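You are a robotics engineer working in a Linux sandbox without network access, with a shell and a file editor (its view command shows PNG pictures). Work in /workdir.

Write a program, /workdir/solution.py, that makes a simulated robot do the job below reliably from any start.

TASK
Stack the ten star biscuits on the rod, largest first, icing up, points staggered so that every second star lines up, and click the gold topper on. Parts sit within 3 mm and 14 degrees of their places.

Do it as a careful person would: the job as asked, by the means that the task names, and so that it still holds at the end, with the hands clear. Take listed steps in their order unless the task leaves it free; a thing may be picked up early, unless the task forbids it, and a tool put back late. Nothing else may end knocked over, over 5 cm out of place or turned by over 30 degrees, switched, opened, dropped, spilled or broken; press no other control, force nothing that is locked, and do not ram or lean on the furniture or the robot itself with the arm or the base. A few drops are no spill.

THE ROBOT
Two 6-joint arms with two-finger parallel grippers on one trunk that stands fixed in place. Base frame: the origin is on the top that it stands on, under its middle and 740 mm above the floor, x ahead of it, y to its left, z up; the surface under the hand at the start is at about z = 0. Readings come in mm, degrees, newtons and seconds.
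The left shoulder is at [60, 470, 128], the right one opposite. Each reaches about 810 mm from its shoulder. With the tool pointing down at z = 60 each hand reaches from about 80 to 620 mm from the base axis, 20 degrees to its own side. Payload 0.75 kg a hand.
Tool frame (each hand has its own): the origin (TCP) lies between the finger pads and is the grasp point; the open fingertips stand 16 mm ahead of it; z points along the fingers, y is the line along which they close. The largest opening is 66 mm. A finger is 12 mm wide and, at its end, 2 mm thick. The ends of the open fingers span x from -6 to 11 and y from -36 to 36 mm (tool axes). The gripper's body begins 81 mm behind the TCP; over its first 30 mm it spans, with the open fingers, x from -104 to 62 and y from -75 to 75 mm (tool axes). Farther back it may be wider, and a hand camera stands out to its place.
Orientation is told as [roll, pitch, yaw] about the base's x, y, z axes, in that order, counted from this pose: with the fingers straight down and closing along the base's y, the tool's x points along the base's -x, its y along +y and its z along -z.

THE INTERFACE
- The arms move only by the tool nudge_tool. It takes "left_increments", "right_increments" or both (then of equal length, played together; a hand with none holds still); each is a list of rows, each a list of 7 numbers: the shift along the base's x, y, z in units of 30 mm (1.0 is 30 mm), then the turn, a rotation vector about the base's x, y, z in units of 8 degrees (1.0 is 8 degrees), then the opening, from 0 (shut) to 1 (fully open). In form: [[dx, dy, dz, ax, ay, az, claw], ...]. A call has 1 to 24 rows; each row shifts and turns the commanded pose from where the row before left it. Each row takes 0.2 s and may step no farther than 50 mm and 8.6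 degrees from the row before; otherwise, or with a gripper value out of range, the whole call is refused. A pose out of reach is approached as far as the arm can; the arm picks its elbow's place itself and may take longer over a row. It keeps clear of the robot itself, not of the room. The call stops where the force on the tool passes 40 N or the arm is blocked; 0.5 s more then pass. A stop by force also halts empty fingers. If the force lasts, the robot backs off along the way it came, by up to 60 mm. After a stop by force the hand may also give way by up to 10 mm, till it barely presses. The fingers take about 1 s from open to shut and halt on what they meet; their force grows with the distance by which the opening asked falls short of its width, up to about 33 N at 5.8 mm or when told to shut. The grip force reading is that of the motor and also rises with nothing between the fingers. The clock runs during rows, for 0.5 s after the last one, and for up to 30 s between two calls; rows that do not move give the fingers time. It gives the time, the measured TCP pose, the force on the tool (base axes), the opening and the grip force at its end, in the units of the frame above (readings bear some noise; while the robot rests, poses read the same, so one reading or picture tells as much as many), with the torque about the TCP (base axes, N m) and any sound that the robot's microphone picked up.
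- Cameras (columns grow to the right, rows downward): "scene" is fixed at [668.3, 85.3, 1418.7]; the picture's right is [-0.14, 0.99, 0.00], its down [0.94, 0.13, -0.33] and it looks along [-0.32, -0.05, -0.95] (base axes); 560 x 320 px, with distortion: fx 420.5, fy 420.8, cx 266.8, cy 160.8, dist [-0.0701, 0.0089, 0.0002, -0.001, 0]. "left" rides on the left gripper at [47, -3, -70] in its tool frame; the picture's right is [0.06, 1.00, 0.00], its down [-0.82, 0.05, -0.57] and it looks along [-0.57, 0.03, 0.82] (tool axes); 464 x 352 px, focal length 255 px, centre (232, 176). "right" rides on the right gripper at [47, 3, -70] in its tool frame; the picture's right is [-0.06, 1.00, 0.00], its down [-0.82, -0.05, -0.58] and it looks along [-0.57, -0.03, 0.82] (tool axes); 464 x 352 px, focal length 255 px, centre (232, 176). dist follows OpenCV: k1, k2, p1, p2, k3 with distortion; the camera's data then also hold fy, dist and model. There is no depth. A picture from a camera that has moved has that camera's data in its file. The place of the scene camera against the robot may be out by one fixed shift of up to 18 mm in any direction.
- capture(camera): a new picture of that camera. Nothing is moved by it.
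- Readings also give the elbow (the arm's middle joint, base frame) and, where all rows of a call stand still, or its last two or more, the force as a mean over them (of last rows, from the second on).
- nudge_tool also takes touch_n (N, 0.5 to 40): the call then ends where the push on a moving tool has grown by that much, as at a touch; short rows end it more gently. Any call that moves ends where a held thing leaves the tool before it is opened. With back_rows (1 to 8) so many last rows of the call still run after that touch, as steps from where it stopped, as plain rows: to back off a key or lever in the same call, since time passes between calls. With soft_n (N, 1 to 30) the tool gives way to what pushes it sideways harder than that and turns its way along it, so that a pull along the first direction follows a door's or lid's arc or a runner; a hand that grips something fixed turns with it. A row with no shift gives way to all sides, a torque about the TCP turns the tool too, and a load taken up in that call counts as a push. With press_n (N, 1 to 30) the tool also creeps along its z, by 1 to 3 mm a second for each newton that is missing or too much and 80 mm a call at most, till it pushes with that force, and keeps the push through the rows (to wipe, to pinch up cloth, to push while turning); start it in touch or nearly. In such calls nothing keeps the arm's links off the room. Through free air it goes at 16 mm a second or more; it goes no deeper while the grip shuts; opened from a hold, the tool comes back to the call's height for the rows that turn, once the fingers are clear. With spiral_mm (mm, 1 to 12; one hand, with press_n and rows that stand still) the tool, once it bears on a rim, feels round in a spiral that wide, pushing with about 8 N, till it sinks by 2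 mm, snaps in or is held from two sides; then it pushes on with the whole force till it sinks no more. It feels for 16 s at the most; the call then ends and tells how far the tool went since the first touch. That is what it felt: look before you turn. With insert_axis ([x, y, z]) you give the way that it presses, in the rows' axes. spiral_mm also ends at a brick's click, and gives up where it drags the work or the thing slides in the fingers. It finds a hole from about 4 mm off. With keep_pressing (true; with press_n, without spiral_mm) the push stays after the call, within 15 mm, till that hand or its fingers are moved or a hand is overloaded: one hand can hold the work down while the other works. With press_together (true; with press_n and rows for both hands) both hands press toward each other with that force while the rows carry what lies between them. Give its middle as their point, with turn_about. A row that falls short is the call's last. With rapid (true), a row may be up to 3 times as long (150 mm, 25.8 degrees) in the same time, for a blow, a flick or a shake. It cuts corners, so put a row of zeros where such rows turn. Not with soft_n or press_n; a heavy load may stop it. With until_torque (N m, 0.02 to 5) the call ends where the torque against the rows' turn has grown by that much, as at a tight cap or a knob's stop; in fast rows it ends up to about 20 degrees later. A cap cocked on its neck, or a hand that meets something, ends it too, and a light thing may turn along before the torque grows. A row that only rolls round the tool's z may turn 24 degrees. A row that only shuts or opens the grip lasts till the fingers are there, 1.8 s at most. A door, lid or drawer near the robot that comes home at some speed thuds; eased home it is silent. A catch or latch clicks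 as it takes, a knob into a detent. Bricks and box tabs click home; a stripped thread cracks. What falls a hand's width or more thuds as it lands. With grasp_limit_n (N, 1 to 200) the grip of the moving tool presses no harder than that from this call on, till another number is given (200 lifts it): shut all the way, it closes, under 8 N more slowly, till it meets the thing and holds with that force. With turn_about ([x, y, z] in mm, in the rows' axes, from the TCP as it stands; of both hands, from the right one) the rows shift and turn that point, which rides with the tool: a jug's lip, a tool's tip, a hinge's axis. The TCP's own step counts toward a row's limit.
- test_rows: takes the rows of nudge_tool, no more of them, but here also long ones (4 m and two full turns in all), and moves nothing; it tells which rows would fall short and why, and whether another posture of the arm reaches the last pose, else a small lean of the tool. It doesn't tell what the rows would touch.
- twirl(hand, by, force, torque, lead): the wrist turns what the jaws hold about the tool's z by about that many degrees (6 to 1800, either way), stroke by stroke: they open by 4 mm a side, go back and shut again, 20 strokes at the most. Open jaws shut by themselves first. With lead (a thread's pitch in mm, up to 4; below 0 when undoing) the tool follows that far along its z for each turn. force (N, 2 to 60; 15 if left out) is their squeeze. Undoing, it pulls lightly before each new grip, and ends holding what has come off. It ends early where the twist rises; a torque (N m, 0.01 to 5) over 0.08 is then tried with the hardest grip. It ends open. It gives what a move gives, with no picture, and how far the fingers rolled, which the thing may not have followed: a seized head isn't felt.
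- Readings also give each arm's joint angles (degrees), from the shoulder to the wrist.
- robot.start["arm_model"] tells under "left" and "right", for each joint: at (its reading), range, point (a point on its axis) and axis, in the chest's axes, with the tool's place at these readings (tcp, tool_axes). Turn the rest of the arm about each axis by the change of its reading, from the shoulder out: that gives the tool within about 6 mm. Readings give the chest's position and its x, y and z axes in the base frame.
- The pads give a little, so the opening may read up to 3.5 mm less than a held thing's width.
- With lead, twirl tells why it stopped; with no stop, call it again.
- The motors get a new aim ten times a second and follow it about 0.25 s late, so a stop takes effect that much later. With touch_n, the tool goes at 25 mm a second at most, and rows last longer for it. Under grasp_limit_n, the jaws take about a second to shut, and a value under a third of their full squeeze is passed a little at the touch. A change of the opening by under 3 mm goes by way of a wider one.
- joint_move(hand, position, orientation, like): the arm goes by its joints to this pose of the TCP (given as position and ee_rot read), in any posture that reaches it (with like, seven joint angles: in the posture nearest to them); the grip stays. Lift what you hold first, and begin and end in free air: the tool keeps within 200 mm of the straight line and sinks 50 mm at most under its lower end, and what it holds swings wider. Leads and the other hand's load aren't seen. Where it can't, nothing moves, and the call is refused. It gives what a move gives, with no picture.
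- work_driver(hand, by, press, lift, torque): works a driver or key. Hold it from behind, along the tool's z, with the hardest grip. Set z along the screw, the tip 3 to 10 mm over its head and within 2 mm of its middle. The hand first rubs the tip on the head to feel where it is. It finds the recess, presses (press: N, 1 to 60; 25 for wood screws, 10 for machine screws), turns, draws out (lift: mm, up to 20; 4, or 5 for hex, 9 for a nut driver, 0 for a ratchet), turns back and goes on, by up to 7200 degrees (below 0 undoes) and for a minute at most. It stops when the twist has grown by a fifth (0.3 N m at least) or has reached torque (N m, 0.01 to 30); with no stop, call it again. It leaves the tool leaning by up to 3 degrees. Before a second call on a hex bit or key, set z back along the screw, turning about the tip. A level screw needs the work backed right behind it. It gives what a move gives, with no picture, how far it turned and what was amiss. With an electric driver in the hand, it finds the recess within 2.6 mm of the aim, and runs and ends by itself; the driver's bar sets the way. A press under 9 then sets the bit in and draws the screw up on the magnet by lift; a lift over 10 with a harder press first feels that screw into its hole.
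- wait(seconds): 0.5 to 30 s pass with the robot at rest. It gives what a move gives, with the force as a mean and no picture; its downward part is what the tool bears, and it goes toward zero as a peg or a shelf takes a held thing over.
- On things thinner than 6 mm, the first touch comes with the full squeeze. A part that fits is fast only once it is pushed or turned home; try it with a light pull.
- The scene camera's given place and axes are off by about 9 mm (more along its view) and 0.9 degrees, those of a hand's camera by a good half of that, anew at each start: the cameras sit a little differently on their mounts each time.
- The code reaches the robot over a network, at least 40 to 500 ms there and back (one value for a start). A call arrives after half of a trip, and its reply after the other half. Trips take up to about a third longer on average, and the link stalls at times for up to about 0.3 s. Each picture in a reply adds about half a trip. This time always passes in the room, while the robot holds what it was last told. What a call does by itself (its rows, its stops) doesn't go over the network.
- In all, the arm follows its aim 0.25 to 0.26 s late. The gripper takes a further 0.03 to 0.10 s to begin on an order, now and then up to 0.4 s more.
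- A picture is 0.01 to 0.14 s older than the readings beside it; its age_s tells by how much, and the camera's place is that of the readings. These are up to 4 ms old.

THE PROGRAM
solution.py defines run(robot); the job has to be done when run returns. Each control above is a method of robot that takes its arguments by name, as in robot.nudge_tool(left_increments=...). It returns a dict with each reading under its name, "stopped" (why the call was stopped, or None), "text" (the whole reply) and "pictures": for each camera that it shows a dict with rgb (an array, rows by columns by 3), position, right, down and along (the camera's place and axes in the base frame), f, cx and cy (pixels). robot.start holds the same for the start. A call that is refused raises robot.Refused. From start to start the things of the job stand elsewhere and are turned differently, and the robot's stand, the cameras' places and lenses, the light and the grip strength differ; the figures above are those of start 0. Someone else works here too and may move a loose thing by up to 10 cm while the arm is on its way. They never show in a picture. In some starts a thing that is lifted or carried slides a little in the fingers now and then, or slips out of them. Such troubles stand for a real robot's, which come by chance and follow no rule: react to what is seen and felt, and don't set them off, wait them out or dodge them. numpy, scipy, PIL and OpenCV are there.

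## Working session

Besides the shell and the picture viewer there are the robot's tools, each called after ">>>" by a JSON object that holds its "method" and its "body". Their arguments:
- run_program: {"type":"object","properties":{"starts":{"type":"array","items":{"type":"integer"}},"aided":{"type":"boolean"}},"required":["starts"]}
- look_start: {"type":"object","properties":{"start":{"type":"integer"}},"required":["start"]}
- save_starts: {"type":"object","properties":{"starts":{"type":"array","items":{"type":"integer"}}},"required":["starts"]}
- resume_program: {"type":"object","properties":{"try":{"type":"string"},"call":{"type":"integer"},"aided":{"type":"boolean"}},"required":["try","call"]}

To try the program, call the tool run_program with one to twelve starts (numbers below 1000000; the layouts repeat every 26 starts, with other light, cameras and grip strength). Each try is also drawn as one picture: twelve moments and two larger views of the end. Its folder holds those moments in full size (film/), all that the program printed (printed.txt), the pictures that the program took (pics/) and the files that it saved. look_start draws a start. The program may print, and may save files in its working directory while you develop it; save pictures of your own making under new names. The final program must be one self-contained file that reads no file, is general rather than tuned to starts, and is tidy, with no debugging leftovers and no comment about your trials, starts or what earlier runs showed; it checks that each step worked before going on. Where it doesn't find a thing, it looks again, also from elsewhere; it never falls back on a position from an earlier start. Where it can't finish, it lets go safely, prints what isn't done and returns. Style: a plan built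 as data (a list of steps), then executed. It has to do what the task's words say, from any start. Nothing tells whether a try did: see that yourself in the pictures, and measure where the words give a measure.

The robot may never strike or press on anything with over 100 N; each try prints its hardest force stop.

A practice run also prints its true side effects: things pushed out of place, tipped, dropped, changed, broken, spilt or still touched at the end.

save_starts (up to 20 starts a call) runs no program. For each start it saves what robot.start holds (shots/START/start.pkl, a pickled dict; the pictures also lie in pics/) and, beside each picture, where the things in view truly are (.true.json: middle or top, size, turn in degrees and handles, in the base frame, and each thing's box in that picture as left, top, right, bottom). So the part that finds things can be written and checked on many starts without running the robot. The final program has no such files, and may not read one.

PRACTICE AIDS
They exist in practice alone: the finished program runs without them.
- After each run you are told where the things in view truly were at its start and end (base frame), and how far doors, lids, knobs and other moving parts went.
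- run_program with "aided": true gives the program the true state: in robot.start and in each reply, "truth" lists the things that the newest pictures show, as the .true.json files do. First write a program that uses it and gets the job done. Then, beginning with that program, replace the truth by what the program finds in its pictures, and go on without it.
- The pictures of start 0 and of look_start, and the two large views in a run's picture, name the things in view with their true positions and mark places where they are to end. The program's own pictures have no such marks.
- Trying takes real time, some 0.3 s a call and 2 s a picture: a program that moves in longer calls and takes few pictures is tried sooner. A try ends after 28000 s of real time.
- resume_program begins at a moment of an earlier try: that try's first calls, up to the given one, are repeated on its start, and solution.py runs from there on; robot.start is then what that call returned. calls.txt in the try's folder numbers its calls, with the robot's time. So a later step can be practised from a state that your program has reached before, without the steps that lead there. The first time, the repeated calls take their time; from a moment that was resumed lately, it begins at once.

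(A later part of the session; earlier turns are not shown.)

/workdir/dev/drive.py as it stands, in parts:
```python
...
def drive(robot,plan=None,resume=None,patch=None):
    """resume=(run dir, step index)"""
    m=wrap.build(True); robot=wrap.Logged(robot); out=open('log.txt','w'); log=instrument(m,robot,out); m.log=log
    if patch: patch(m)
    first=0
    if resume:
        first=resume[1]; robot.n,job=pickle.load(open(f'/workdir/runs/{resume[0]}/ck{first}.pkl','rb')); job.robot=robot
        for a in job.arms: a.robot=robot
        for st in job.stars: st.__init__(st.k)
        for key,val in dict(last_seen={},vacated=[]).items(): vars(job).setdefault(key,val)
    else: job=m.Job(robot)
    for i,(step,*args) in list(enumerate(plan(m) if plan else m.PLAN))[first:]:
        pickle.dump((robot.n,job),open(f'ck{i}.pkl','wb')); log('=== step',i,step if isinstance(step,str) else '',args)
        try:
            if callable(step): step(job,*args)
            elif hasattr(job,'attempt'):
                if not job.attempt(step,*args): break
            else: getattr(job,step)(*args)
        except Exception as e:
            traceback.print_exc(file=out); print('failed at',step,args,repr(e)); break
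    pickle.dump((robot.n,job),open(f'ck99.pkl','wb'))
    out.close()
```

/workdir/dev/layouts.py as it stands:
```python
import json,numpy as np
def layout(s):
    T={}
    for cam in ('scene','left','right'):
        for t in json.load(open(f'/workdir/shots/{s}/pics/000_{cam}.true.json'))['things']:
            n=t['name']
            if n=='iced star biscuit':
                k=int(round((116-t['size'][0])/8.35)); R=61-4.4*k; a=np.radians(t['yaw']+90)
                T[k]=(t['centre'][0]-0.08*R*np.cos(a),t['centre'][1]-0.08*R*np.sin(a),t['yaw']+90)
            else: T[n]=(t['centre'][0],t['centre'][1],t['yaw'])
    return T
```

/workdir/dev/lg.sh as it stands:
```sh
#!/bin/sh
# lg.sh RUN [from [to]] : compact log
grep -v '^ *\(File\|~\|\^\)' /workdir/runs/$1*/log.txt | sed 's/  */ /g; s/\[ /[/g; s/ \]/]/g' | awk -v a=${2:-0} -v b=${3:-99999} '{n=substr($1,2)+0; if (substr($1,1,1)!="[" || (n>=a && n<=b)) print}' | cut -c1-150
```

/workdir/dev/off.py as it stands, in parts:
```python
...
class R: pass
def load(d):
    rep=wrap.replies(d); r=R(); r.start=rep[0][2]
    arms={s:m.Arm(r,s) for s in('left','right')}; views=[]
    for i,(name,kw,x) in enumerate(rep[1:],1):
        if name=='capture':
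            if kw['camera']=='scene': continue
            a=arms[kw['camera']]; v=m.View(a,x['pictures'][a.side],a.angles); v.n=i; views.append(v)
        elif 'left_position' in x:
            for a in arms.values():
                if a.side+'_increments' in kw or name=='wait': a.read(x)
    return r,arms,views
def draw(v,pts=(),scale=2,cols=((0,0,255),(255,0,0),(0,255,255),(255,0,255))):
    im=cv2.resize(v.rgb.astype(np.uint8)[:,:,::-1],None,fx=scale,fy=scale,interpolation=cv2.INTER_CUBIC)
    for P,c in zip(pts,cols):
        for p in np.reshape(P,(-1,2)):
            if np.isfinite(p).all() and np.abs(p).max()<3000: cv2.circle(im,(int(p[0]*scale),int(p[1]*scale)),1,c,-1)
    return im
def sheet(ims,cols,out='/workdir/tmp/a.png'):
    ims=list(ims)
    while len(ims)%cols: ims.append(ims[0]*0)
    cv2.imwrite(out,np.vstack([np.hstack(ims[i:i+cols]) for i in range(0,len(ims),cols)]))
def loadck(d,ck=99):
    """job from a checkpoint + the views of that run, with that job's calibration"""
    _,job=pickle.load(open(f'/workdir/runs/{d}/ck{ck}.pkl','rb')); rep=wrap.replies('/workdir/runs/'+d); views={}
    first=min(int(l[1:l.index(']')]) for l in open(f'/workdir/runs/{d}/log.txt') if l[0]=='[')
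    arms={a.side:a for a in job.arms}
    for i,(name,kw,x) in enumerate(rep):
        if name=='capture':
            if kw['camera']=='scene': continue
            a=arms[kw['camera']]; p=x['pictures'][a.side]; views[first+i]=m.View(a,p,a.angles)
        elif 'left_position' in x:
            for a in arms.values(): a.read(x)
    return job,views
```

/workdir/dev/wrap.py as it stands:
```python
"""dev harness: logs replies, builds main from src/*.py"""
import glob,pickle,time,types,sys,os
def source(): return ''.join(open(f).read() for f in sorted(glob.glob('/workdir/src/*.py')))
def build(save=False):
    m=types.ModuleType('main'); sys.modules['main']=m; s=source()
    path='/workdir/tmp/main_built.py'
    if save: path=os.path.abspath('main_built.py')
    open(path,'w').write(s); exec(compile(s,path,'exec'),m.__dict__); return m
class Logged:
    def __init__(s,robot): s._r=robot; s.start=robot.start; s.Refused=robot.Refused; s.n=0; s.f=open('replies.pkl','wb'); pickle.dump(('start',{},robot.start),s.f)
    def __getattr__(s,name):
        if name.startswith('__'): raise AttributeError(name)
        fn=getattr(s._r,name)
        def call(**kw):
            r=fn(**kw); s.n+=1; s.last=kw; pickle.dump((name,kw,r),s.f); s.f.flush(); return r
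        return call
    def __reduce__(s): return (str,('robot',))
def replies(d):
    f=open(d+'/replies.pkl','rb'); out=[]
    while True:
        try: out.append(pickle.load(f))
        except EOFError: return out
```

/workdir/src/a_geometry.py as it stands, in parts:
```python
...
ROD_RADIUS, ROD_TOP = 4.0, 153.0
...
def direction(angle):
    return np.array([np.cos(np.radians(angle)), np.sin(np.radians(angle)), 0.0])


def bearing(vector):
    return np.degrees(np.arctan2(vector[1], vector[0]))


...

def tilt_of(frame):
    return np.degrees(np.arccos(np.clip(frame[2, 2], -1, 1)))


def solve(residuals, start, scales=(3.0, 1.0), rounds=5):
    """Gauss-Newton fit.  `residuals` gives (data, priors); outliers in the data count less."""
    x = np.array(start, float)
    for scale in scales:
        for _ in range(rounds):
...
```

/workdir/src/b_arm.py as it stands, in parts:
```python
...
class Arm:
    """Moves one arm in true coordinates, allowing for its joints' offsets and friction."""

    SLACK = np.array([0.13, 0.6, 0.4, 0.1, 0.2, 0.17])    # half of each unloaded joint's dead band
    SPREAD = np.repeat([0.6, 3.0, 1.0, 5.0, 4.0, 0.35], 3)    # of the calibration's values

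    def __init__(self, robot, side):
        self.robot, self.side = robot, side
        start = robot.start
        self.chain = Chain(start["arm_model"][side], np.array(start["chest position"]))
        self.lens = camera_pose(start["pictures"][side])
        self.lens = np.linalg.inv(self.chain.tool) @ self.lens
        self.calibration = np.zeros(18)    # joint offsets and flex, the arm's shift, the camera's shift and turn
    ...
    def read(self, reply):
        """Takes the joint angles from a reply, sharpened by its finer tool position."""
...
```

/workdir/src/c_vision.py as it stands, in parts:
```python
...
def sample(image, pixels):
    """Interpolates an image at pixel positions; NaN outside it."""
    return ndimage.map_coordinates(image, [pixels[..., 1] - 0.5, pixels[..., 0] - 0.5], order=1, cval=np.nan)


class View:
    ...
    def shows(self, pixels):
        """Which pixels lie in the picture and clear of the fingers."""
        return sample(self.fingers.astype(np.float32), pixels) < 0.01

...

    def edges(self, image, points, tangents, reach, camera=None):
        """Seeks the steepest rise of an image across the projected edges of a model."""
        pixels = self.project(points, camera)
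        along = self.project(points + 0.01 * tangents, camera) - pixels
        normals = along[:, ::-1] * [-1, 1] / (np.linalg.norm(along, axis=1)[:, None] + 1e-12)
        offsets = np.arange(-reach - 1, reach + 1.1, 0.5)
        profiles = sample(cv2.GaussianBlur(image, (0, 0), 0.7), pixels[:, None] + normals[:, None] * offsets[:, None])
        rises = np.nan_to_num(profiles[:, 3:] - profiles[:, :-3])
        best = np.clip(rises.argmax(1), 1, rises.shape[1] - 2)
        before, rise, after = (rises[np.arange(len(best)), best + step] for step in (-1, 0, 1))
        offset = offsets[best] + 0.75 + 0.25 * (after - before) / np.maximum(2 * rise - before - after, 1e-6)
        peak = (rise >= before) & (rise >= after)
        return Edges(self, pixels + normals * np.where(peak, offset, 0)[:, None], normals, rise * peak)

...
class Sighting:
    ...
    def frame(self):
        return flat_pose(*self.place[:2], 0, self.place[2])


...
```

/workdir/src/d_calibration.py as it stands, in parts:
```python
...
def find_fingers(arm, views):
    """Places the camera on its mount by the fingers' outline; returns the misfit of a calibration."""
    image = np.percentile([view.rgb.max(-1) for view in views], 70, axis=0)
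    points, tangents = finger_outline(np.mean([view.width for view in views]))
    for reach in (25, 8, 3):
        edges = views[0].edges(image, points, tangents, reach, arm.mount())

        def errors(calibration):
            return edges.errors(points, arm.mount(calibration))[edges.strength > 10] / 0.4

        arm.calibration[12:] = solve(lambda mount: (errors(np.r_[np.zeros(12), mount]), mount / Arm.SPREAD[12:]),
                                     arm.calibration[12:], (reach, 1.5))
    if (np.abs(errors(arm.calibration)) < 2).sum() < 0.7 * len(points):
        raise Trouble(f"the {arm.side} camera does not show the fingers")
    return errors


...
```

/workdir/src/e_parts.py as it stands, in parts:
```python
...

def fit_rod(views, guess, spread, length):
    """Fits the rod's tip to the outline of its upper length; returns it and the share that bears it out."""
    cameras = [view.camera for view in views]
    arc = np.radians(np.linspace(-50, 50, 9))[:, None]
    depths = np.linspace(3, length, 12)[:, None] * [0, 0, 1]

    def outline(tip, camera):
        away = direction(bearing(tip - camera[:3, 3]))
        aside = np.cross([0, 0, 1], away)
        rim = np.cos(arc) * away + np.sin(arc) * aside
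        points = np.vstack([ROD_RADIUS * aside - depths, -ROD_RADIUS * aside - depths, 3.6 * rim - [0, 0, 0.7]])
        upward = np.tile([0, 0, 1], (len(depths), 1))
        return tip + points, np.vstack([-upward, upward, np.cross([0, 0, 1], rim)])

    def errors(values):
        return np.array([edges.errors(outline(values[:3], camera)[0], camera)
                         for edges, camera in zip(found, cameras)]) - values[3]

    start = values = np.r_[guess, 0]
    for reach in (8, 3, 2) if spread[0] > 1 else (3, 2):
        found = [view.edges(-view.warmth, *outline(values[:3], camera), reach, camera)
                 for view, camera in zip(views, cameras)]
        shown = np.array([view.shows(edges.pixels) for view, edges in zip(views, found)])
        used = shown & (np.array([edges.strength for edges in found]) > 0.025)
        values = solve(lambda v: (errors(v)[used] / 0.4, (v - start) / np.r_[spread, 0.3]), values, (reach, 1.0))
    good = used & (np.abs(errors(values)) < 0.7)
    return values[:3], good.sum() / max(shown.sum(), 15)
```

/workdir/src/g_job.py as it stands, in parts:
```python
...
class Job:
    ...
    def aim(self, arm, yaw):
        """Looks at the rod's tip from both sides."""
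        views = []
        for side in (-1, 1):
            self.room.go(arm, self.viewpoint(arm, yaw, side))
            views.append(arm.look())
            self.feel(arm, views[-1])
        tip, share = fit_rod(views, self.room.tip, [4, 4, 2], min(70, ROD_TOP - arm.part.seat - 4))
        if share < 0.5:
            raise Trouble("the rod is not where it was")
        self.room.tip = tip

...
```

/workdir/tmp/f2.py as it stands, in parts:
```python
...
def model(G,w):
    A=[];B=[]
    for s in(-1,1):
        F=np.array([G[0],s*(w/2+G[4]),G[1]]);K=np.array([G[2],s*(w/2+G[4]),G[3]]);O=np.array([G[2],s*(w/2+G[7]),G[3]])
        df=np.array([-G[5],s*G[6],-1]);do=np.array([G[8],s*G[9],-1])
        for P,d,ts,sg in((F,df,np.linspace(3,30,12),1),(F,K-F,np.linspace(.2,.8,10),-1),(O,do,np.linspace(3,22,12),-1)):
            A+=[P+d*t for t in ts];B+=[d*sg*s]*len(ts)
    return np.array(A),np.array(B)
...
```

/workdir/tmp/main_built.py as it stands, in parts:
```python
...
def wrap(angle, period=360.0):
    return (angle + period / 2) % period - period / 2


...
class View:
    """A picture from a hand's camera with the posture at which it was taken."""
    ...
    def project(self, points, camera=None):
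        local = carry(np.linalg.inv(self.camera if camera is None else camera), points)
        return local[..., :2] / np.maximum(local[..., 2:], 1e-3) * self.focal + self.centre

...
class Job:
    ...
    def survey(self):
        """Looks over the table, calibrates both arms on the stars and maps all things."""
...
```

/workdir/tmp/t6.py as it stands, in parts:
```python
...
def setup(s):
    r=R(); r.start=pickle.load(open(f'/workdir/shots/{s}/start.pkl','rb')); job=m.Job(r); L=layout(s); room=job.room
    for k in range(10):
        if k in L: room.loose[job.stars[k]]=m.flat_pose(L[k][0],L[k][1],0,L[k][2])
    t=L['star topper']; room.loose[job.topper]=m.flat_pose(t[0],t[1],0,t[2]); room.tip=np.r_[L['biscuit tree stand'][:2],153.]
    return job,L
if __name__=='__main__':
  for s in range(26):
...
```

View /workdir/tmp/a.png

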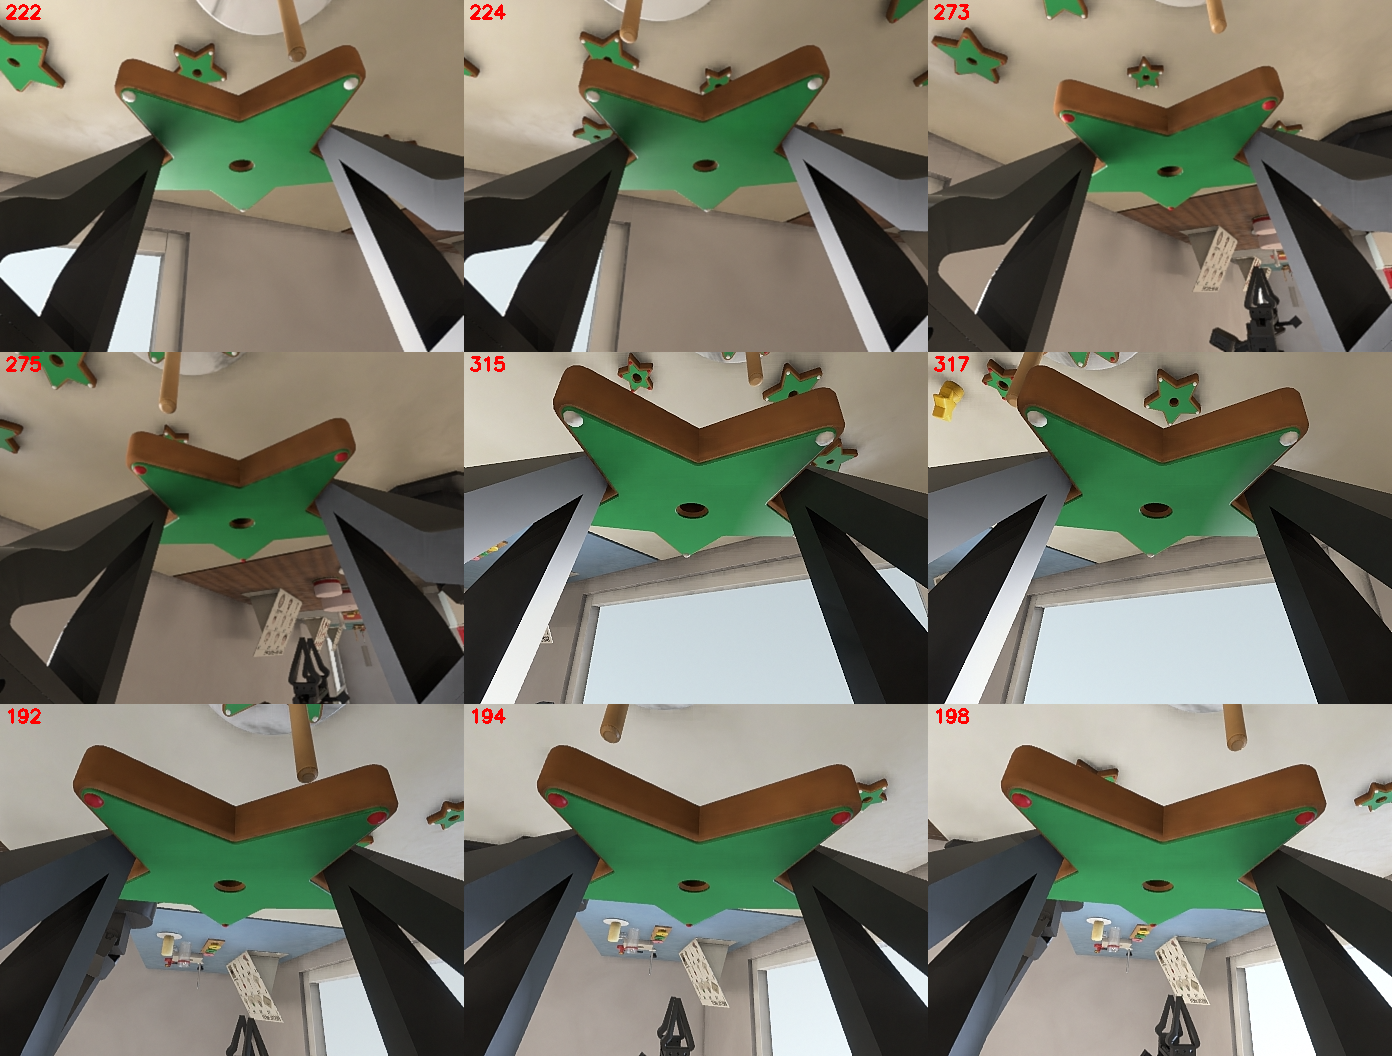

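```bash
cd /workdir && ls shots | tr '\n' ' ' && cat > tmp/t11.py <<'E'
import sys,cv2,glob,numpy as np; sys.path.insert(0,'/workdir/dev')
from off import sheet
ims=[]
for s in range(26):
    im=cv2.imread(f'/workdir/shots/{s}/pics/000_scene.png')[80:300,110:400]; cv2.putText(im,str(s),(5,18),0,.6,(0,0,255),2); ims.append(im)
sheet(ims,6)
E
python3 tmp/t11.py
```

```text
0 1 10 11 12 13 14 15 16 17 18 19 2 20 21 22 23 24 25 3 4 5 6 7 8 9 
```

View /workdir/tmp/a.png

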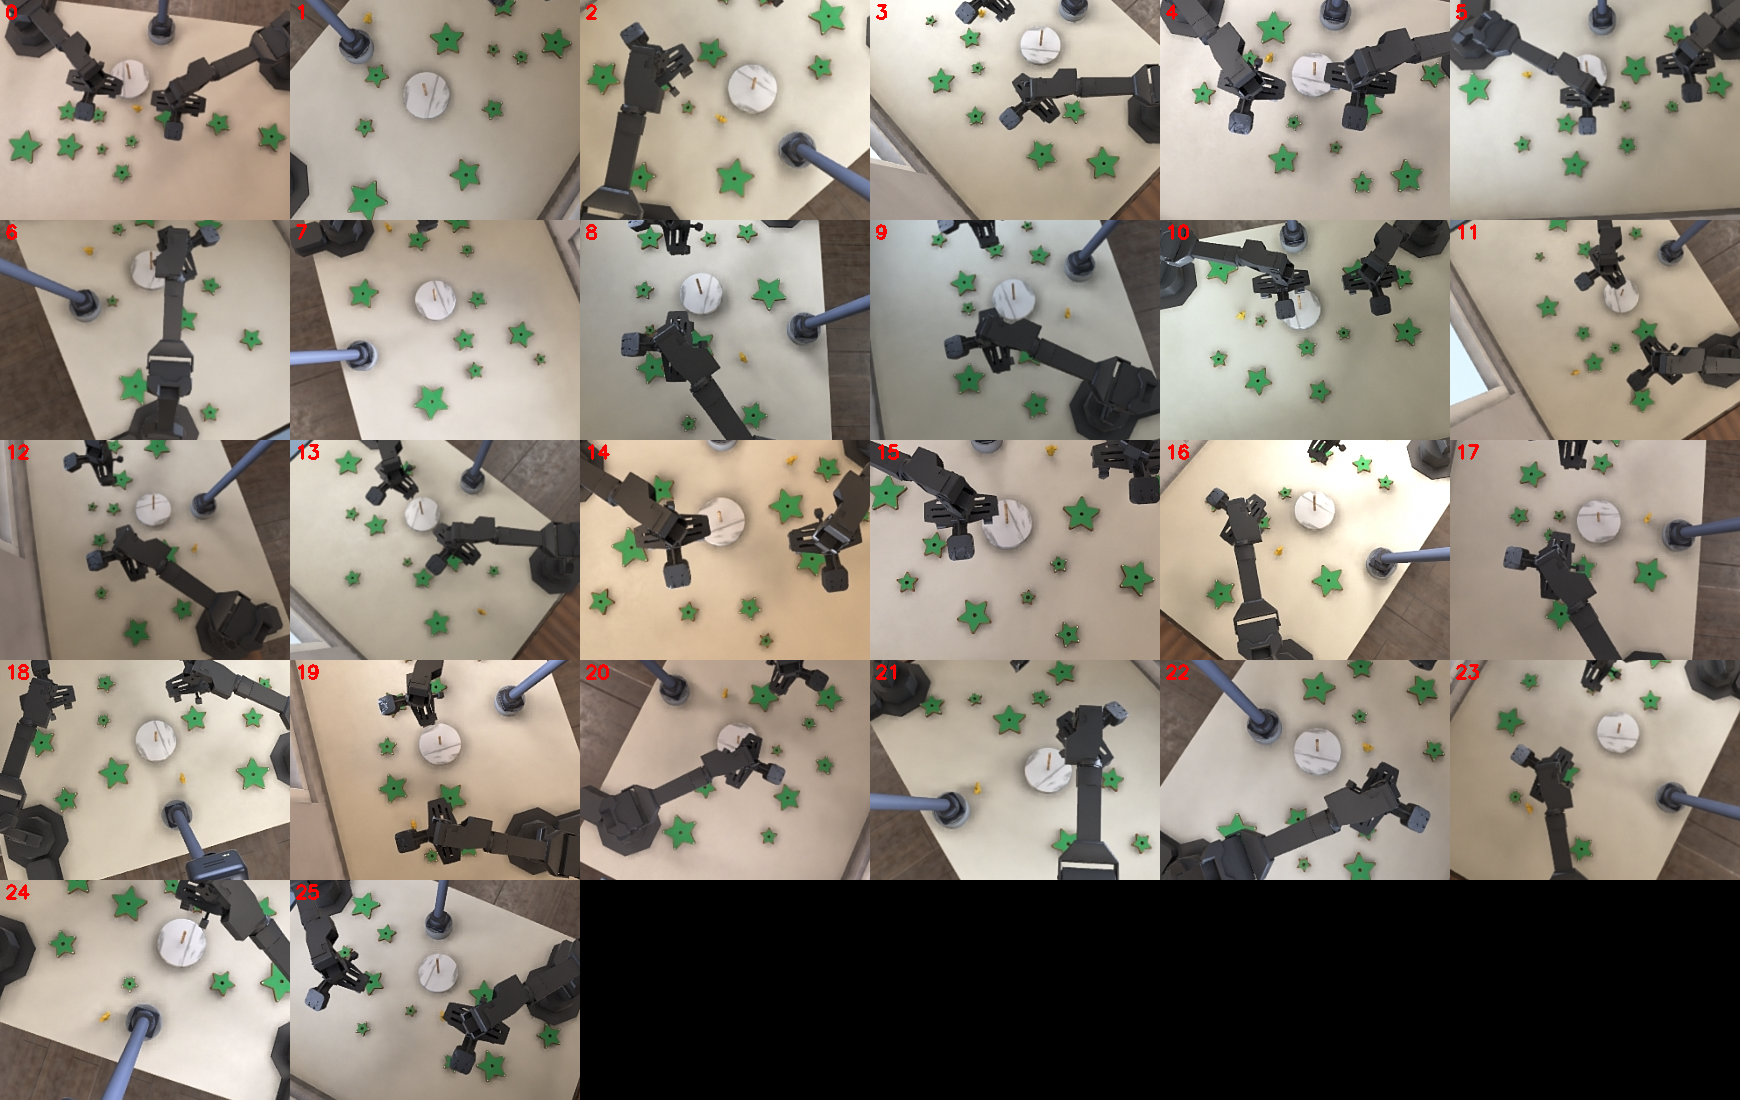

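```bash
cd /workdir && cat > tmp/t12.py <<'E'
import sys; sys.path.insert(0,'/workdir/dev')
from off import *
ims=[];A=[];B=[];C=[]
for d,ck,ns in (('038_start10',1,[(222,297,50),(224,164,35),(273,290,25),(275,168,55)]),('038_start2',1,[(192,308,70),(194,146,30)]),('038_start3',1,[(113,None,0),(115,None,0)])):
    job,views=loadck(d,ck)
    for n,x,y in ns:
        v=views[n]
        if x is None: x,y=v.project(job.room.tip).astype(int)
        y0=max(0,y-40); s=np.s_[y0:y0+60,x-22:x+22]
        up=lambda a:cv2.resize(np.ascontiguousarray(a),None,fx=5,fy=5,interpolation=cv2.INTER_NEAREST)
        A.append(up(v.rgb.astype(np.uint8)[:,:,::-1][s])); B.append(up(cv2.cvtColor(np.clip(v.warmth[s]*800,0,255).astype(np.uint8),cv2.COLOR_GRAY2BGR)))
        C.append(up(cv2.cvtColor(np.clip(v.rgb[s][...,2]*1.3,0,255).astype(np.uint8),cv2.COLOR_GRAY2BGR)))
sheet(A+B+C,len(A))
E
python3 tmp/t12.py
```

```text
(no output)
```

View /workdir/tmp/a.png

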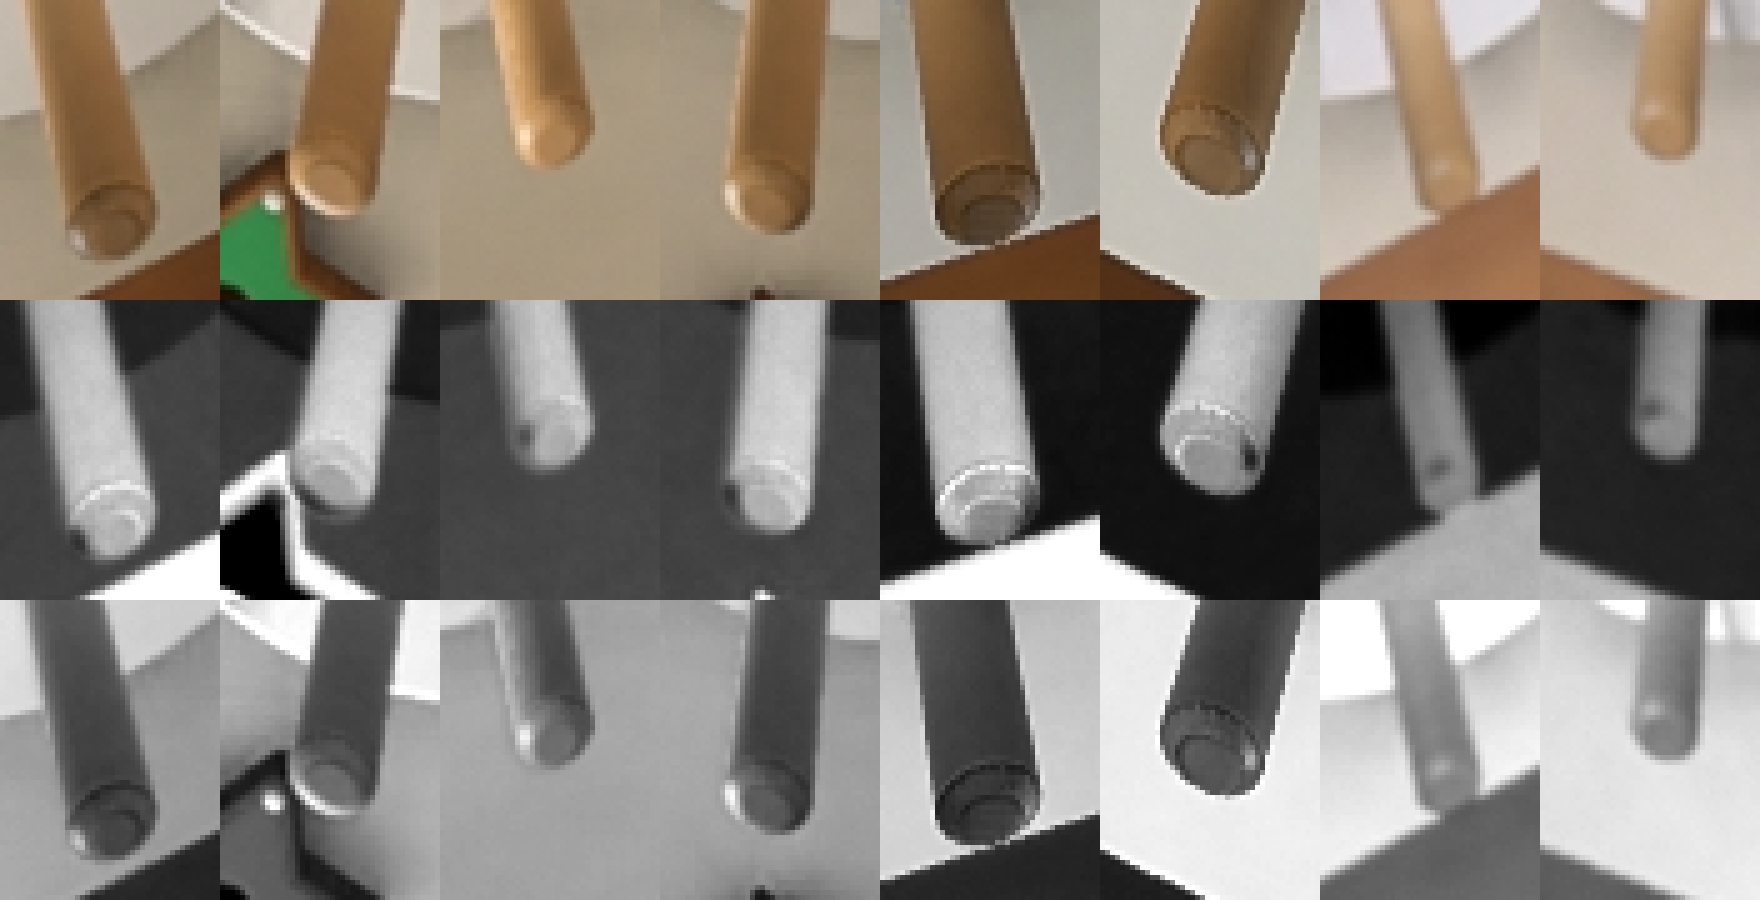

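```bash
cd /workdir && python3 - <<'E'
import re
def sub(f,a,b):
    s=open(f).read(); assert s.count(a)==1,(f,a,s.count(a)); open(f,'w').write(s.replace(a,b))
sub('src/c_vision.py','''    def edges(self, image, points, tangents, reach, camera=None):
        """Seeks the steepest rise of an image across the projected edges of a model."""
        pixels = self.project(points, camera)
        along = self.project(points + 0.01 * tangents, camera) - pixels
        normals = along[:, ::-1] * [-1, 1] / (np.linalg.norm(along, axis=1)[:, None] + 1e-12)
''','''    def normals(self, points, tangents, camera):
        along = self.project(points + 0.01 * tangents, camera) - self.project(points, camera)
        return along[:, ::-1] * [-1, 1] / (np.linalg.norm(along, axis=1)[:, None] + 1e-12)

    def contrast(self, image, points, tangents, shifts, gap, camera):
        """How much an image rises across each edge point of a model, at each of some shifts of the model."""
        pixels, step = self.project(points + shifts[:, None], camera), gap * self.normals(points, tangents, camera)
        return np.nan_to_num(sample(image, pixels + step) - sample(image, pixels - step))

    def edges(self, image, points, tangents, reach, camera):
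        """Seeks the steepest rise of an image across the projected edges of a model."""
        pixels, normals = self.project(points, camera), self.normals(points, tangents, camera)
''')
sub('src/a_geometry.py','''def tilt_of(frame):
    return np.degrees(np.arccos(np.clip(frame[2, 2], -1, 1)))
''','''def tilt_of(frame):
    return np.degrees(np.arccos(np.clip(frame[2, 2], -1, 1)))


def grid(reaches, step):
    """Points round the origin, as far out as `reaches` along each axis."""
    return np.array(list(product(*(np.arange(-(reach // step), reach // step + 1) * step for reach in reaches))), float)
''')
sub('src/d_calibration.py','''    for reach in (25, 8, 3):
''','''    shifts = grid((22, 22, 22), 2)
    rises = views[0].contrast(image, points, tangents, -shifts, 4, arm.lens)
    arm.calibration[12:] = np.r_[shifts[np.clip(rises, -40, 40).sum(1).argmax()], 0, 0, 0]
    for reach in (6, 3):
''')
sub('src/b_arm.py','[0.6, 3.0, 1.0, 5.0, 4.0, 0.35]','[0.6, 3.0, 1.0, 5.0, 7.0, 0.35]')
s=open('src/e_parts.py').read(); i=s.index('def fit_rod')
s=s[:i]+'''def fit_rod(views, near, length):
    """Fits the rod's tip to the outline of its upper length; returns it and the share that bears it out."""
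    cameras = [view.camera for view in views]
    arc = np.radians(np.linspace(-50, 50, 9))[:, None]
    depths = np.linspace(3, length, 12)[:, None] * [0, 0, 1]

    def outline(tip, camera):
        away = direction(bearing(tip - camera[:3, 3]))
        aside = np.cross([0, 0, 1], away)
        rim = np.cos(arc) * away + np.sin(arc) * aside
        points = np.vstack([ROD_RADIUS * aside - depths, -ROD_RADIUS * aside - depths, 3.6 * rim - [0, 0, 0.7]])
        upward = np.tile([0, 0, 1], (len(depths), 1))
        return tip + points, np.vstack([-upward, upward, np.cross([0, 0, 1], rim)])

    def errors(values):
        return np.array([edges.errors(outline(values[:3], camera)[0], camera)
                         for edges, camera in zip(found, cameras)]) - values[3]

    prior = np.r_[near[:2], ROD_TOP, 0]
    shifts = grid((12, 12, 3), 1)
    rises = np.hstack([view.contrast(-view.warmth, *outline(prior[:3], camera), shifts, 2, camera)
                       for view, camera in zip(views, cameras)])
    score = np.clip(rises / 0.06, -0.3, 1).mean(1) - 0.001 * (shifts ** 2).sum(1)
    values = prior + np.r_[shifts[score.argmax()], 0]
    for reach in (2.5, 1.5):
        found = [view.edges(-view.warmth, *outline(values[:3], camera), reach, camera)
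                 for view, camera in zip(views, cameras)]
        shown = np.array([view.shows(edges.pixels) for view, edges in zip(views, found)])
        used = shown & (np.array([edges.strength for edges in found]) > 0.015)
        values = solve(lambda v: (errors(v)[used] / 0.4, (v - prior) / [8, 8, 1.0, 0.3]), values, (reach, 1.0))
    good = used & (np.abs(errors(values)) < 0.8)
    return values[:3], (good.sum(1) / np.maximum(shown.sum(1), 15)).min()
'''
open('src/e_parts.py','w').write(s)
sub('src/g_job.py',"fit_rod(views, self.room.tip, [4, 4, 2], min(","fit_rod(views, self.room.tip, min(")
E
cat > tmp/t9.py <<'E'
import sys,re; sys.path.insert(0,'/workdir/dev')
from off import *
ims=[]
for d in sys.argv[1:]:
    job,views=loadck(d,1); print(d,job.room.tip); k=0
    for l in open(f'/workdir/runs/{d}/log.txt'):
        if '=== step' in l: k=int(l.split('step')[1].split()[0])-1
        if '  rod ' in l:
            n=int(l[1:l.index(']')]); ns=sorted(x for x in views if x<=n)[-2:]; vs=[views[x] for x in ns]
            tip,sh=m.fit_rod(vs,job.room.tip,min(70,153-22-12*k-4)); print(k,vs[0].arm.side[0],ns,tip,'%.2f'%sh,'  was',l.split('rod')[1].strip())
            for v in vs:
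                c=v.project(job.room.tip); ax=lambda t:v.project(t-np.linspace(0,60,13)[:,None]*[0,0,1])
                im=draw(v,[ax(job.room.tip),ax(tip)],2); x0=int(np.clip(c[0]-30,0,464-60)); y0=int(np.clip(c[1]-50,0,352-75)); ims.append(im[y0*2:y0*2+150,x0*2:x0*2+120])
sheet(ims,12)
E
python3 tmp/t9.py 038_start10 038_start2 038_start3
```

```text
038_start10 [268. -29. 153.]
0 r [222, 224] [266.3  -32.32 148.75] 0.33   was [266.58 -32.03 158.26] share 0.54 2
1 r [273, 275] [265.12 -35.49 153.42] 0.87   was [265.28 -35.35 164.5 ] share 0.39 2
1 r [279, 281] [265.05 -34.84 152.02] 0.90   was [265.13 -34.69 169.05] share 0.58 2
2 l [315, 317] [266.52 -36.55 153.18] 0.64   was [266.61 -36.65 169.05] share 0.26 2
2 l [321, 323] [266.67 -36.53 153.32] 0.55   was [266.8  -36.52 169.05] share 0.29 2
2 l [327, 329] [266.31 -36.6  153.51] 0.59   was [266.39 -36.59 169.05] share 0.25 2
2 l [333, 335] [265.96 -36.02 154.16] 0.45   was [266.13 -36.01 169.05] share 0.22 2
038_start2 [208. -11. 153.]
0 r [144, 146] [208.09 -14.2  154.61] 0.70   was [208.1  -14.21 154.63] share 0.83 2
1 l [192, 194] [206.3  -18.27 150.65] 0.92   was [207.83 -12.34 157.79] share 0.36 2
1 l [198, 200] [206.2  -18.61 150.82] 0.94   was [206.44 -17.69 151.77] share 0.59 2
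2 l [240, 242] [206.02 -18.01 151.96] 0.59   was [206.   -18.02 151.91] share 0.74 2
3 l [272, 274] [206.   -17.94 150.75] 0.79   was [206.   -17.97 150.66] share 0.84 2
4 l [309, 311] [205.73 -17.64 152.01] 0.65   was [205.75 -17.64 151.95] share 0.73 2
5 l [345, 347] [205.92 -17.9  151.61] 0.60   was [205.92 -17.96 151.49] share 0.71 2
6 l [388, 390] [204.96 -17.15 152.29] 0.67   was [204.96 -17.17 152.19] share 0.73 2
7 r [424, 426] [207.21 -14.85 152.95] 0.64   was [207.52 -14.15 151.76] share 0.65 2
8 r [453, 455] [207.62 -15.03 153.79] 0.76   was [207.61 -14.98 153.72] share 0.74 2
9 l [493, 495] [205.8  -16.8  151.67] 0.64   was [205.8  -16.88 151.5 ] share 0.70 2
10 r [526, 528] [207.03 -14.23 152.69] 0.82   was [207.04 -14.22 152.57] share 0.80 2
038_start3 [181.  22. 153.]
0 r [113, 115] [180.53  19.43 154.08] 0.77   was [180.55  19.39 154.17] share 0.82 2
```

View /workdir/tmp/a.png

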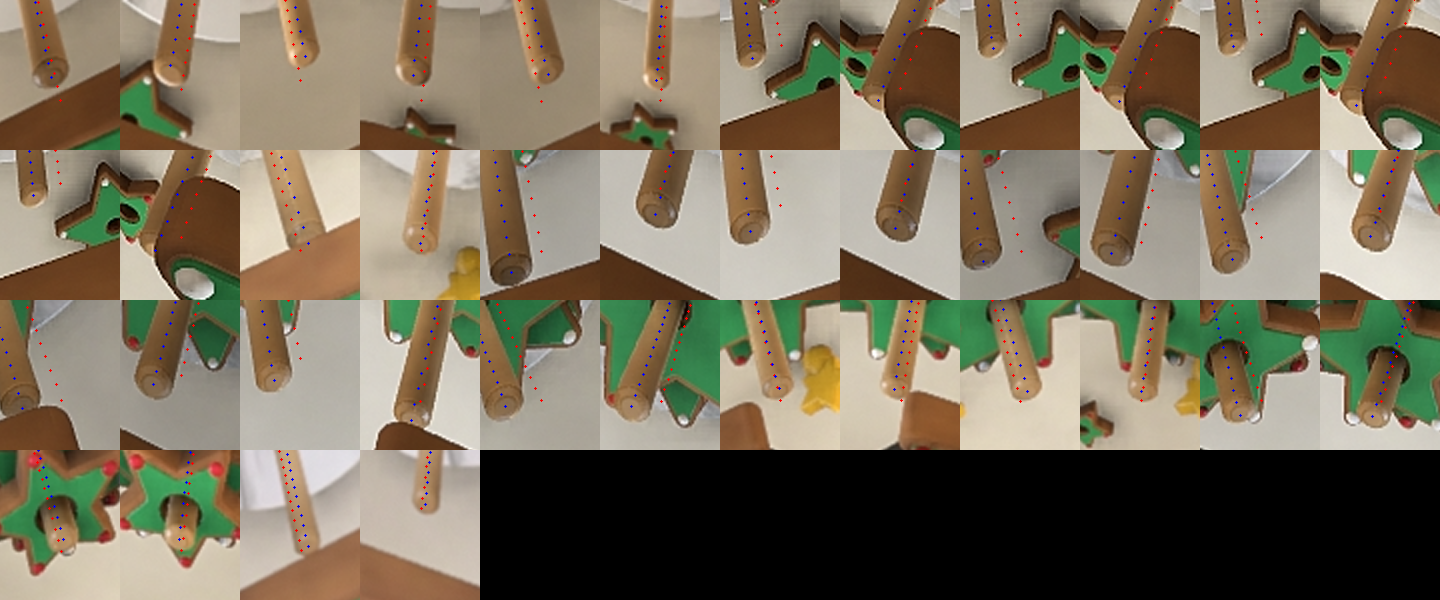

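```bash
cd /workdir && cat > tmp/t13.py <<'E'
"""re-run the survey's computation offline"""
import sys,re,time; sys.path.insert(0,'/workdir/dev')
from off import *
def resurvey(d,skip=0):
    rep=wrap.replies('/workdir/runs/'+d); r=R(); r.start=rep[0][2]; job=m.Job(r); arms={a.side:a for a in job.arms}; views={}
    for i,(name,kw,x) in enumerate(rep):
        if name=='capture':
            a=arms[kw['camera']]; views[i]=m.View(a,x['pictures'][a.side],a.angles)
        elif 'left_position' in x:
            for a in arms.values(): a.read(x)
    vs=[views[k] for k in sorted(views)][24*skip:]; it=iter([vs[:12],vs[12:24]])
    job.park=lambda arm:None; job.sweep=lambda arm:next(it)
    job.survey(); return job,views
if __name__=='__main__':
  for d in sys.argv[1:]:
    t=time.time(); job,views=resurvey(d); L=layout(int(d.split('start')[1])%26)
    print(d,'tip',job.room.tip,L['biscuit tree stand'][:2],len(job.room.loose),'%.0fs'%(time.time()-t))
    for a in job.arms: print(a.calibration.round(1))
    k=0
    for l in open(f'/workdir/runs/{d}/log.txt'):
        if '=== step' in l: k=int(l.split('step')[1].split()[0])-1
        if '  rod ' in l:
            n=int(l[1:l.index(']')]); ns=sorted(x for x in views if x<=n)[-2:]; vs=[views[x] for x in ns]
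            tip,sh=m.fit_rod(vs,job.room.tip,min(70,153-22-12*k-4)); print('  ',k,vs[0].arm.side[0],ns,tip,'%.2f'%sh)
E
python3 tmp/t13.py 038_start10 038_start2 038_start3 038_start7; sh dev/lg.sh 038_start2 140 600 | awk '/PROBE.*True/{p=1} /grip/{p=0} p' | grep -E 'locate|PROBE' | cut -c1-130 | head -50
```

```text
038_start10 tip [268. -32. 153.] (264.0, -29.0) 11 19s
[  0.    0.1  -0.1   1.4  -1.1   0.    0.2  -0.3  -0.2   2.7  -1.7   1.7 -12.1   1.8   7.8  -0.   -0.3  -0.1]
[ 0.6 -0.  -0.2 -3.2 -0.6  2.8  0.1 -0.3 -0.3 -2.7  1.7 -1.5  5.1 -3.7 -8.   0.1  0.   0.1]
   0 r [222, 224] [266.76 -31.98 149.89] 0.62
   1 r [273, 275] [265.34 -35.18 153.2 ] 0.83
   1 r [279, 281] [265.28 -34.58 151.88] 0.93
   2 l [315, 317] [265.84 -37.06 153.11] 0.50
   2 l [321, 323] [264.83 -36.72 152.81] 0.33
   2 l [327, 329] [265.68 -37.18 153.29] 0.44
   2 l [333, 335] [265.02 -36.41 153.8 ] 0.48
038_start2 tip [208. -11. 153.] (211.0, -15.0) 11 20s
[-0.9 -0.2  0.2  2.6  1.8 -4.3  0.3 -0.4 -0.4  1.5  1.   0.6 -4.8 -1.4 11.4 -0.4  0.2 -0.5]
[-0.6  0.  -0.1  2.4  0.  -2.9  0.3  0.5  0.3 -1.5 -1.   2.7  8.  -1.1  5.  -0.2 -0.   0.2]
   0 r [144, 146] [208.09 -14.2  154.61] 0.70
   1 l [192, 194] [206.3  -18.27 150.65] 0.92
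   1 l [198, 200] [206.2  -18.61 150.82] 0.94
   2 l [240, 242] [206.01 -18.01 151.96] 0.59
   3 l [272, 274] [206.   -17.94 150.75] 0.79
   4 l [309, 311] [205.73 -17.64 152.01] 0.65
   5 l [345, 347] [205.92 -17.9  151.61] 0.60
   6 l [388, 390] [204.95 -17.15 152.29] 0.67
   7 r [424, 426] [207.21 -14.85 152.95] 0.64
   8 r [453, 455] [207.62 -15.03 153.79] 0.76
   9 l [493, 495] [205.8  -16.8  151.67] 0.64
   10 r [526, 528] [207.03 -14.23 152.69] 0.82
038_start3 tip [181.  22. 153.] (185.0, 23.0) 11 17s
[-0.2 -0.3 -0.   2.   1.1 -2.3  0.5  1.   0.2  3.1 -0.1  2.7  6.1  2.1 -1.1  0.2 -0.4 -0.3]
[ 0.5  0.2 -0.3 -2.4  1.6 -1.1 -0.   0.   0.7 -3.1  0.1 -0.8 -2.9 -2.1  0.5 -0.3 -0.3  0.2]
   0 r [113, 115] [180.53  19.43 154.08] 0.77
038_start7 tip [298. 106. 153.] (293.0, 105.0) 11 12s
[-0.3  0.3 -0.1  1.1 -0.6  2.4 -0.   0.  -0.8  2.5  0.3  3.   1.2 -3.6 -0.6 -0.4 -0.1  0.1]
[ 0.3  0.  -0.4 -0.4 -2.1 -2.   0.5  0.4 -0.5 -2.5 -0.3  0.4  1.4 -6.5  4.4 -0.2  0.5  0.2]
[155] PROBE star 1 right True
[157] locate star 1 [207.8 -14.8 109.9 0.7 -0. 104.7] 0.97 in hand [16.6 0.1 -24.7 -0.1 2.1 0.1] w 65.6
[159] locate star 1 [207.4 -14.5 69.4 1.5 0.8 104.6] 0.93 in hand [16.9 -0. -24.3 -0. 1. 0.] w 65.6
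[161] locate star 1 [207.3 -14.4 30.9 1.9 0.7 104.7] 0.91 in hand [17.4 -0.1 -23.7 -0.2 -0.7 -0.] w 65.3
[215] PROBE star 2 left True
[217] locate star 2 [206.2 -17.6 113.4 -0.5 -0.1 -79.6] 0.87 in hand [17.7 0.4 -20.5 0.3 2.1 0.7] w 61.7
[219] locate star 2 [206. -17.4 75.8 -0.6 0.1 -79.6] 0.87 in hand [17.8 0.4 -20.4 0.4 1.9 0.7] w 61.7
[221] locate star 2 [206.3 -18. 43. -4.4 -0.7 -79.6] 0.91 in hand [18.3 0.4 -18.9 0.2 -1.7 0.6] w 61.7
[248] PROBE star 3 left True
[250] locate star 3 [205.6 -16.7 113.8 -0.2 -0.3 -43.9] 0.68 in hand [15.4 0.7 -22. 0.4 5.9 1.1] w 57.0
[250] locate star 3 [205.6 -16.7 113.8 -0.2 -0.3 -43.9] 0.68 in hand [15.4 0.7 -22. 0.4 5.9 1.1] w 57.0
[252] locate star 3 [205.9 -17. 82.1 -0.5 -0.3 -43.9] 0.70 in hand [15.4 0.6 -21.9 0.2 5.7 0.9] w 57.0
[254] locate star 3 [205.7 -16.7 51. 0.1 -0.2 -43.6] 0.73 in hand [15.2 0.6 -21.8 0.2 5.7 1.] w 57.0
[284] PROBE star 4 left True
[286] locate star 4 [206.3 -17.7 102.6 -2. -0.5 -79.6] 0.91 in hand [18.3 -0.7 -19.3 0.5 -2.6 -1.4] w 53.0
[288] locate star 4 [205.6 -17.6 64.8 -1.8 -0.3 -79.9] 0.93 in hand [18.6 -0.7 -19. 0.4 -3.6 -1.5] w 53.0
[322] PROBE star 5 left True
[324] locate star 5 [205.7 -17.3 109.9 -0.1 -0.2 -43.7] 0.86 in hand [14.5 -0.1 -21.1 -0.7 -0.9 -0.1] w 47.7
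[326] locate star 5 [206. -17. 74.1 -0.2 -0.1 -43.2] 0.93 in hand [14.4 -0.1 -21.1 -0.8 -0.9 -0.1] w 47.7
[365] PROBE star 6 left True
[367] locate star 6 [206. -18.4 115.8 -0.5 -0. -79.6] 0.88 in hand [14.1 0. -21.8 0.1 4.9 0.2] w 43.5
[369] locate star 6 [205.8 -17.9 88. -0.8 -0.2 -79.6] 0.86 in hand [14.1 -0. -21.8 0.1 4.7 0.1] w 43.5
[400] PROBE star 7 left True
[402] locate star 7 [206.2 -16.8 120.6 -0.2 -0.5 -43.7] 0.90 in hand [14.7 0. -15.8 -0. -15.5 -0.2] w 38.4
[404] locate star 7 [205.9 -16.4 100. -0.5 -0.6 -43.6] 0.90 in hand [14.7 0. -15.6 -0. -16.1 -0.3] w 38.4
[432] PROBE star 8 right True
[434] locate star 8 [207.2 -14.3 106.4 0.3 -0.1 64.2] 0.85 in hand [14.7 0.1 -16.7 0.2 -13.5 0.3] w 34.1
[472] PROBE star 9 right True
[474] locate star 9 [207.3 -15. 121.2 0.5 -0.3 99.7] 0.83 in hand [13.9 0. -16. -0.3 -14.2 0.6] w 29.7
[507] PROBE star 10 left True
[509] locate star 10 [205.6 -17.5 130.8 -0.6 -0.4 -79.9] 0.94 in hand [14.9 0.2 -16.6 0.1 -17.3 0.3] w 24.9
[544] PROBE the topper right True
```

```bash
cd /workdir && cat > tmp/t14.py <<'E'
import sys; sys.path.insert(0,'/workdir/dev')
from off import *
ims=[];Z=[]
for d,ns in (('038_start2',[157,161,219,221]),('038_start3',[126,128])):
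    job,views=loadck(d,1)
    for n in ns:
        v=views[n]; im=draw(v,[],1); cv2.putText(im,str(n),(5,18),0,.6,(0,0,255),2); ims.append(im)
        Z.append(cv2.resize(v.rgb.astype(np.uint8)[150:194,204:262,::-1],None,fx=8,fy=8,interpolation=cv2.INTER_CUBIC))
sheet(ims[:3]+Z[:3]+ims[3:]+Z[3:],3)
E
python3 tmp/t14.py
```

```text
(no output)
```

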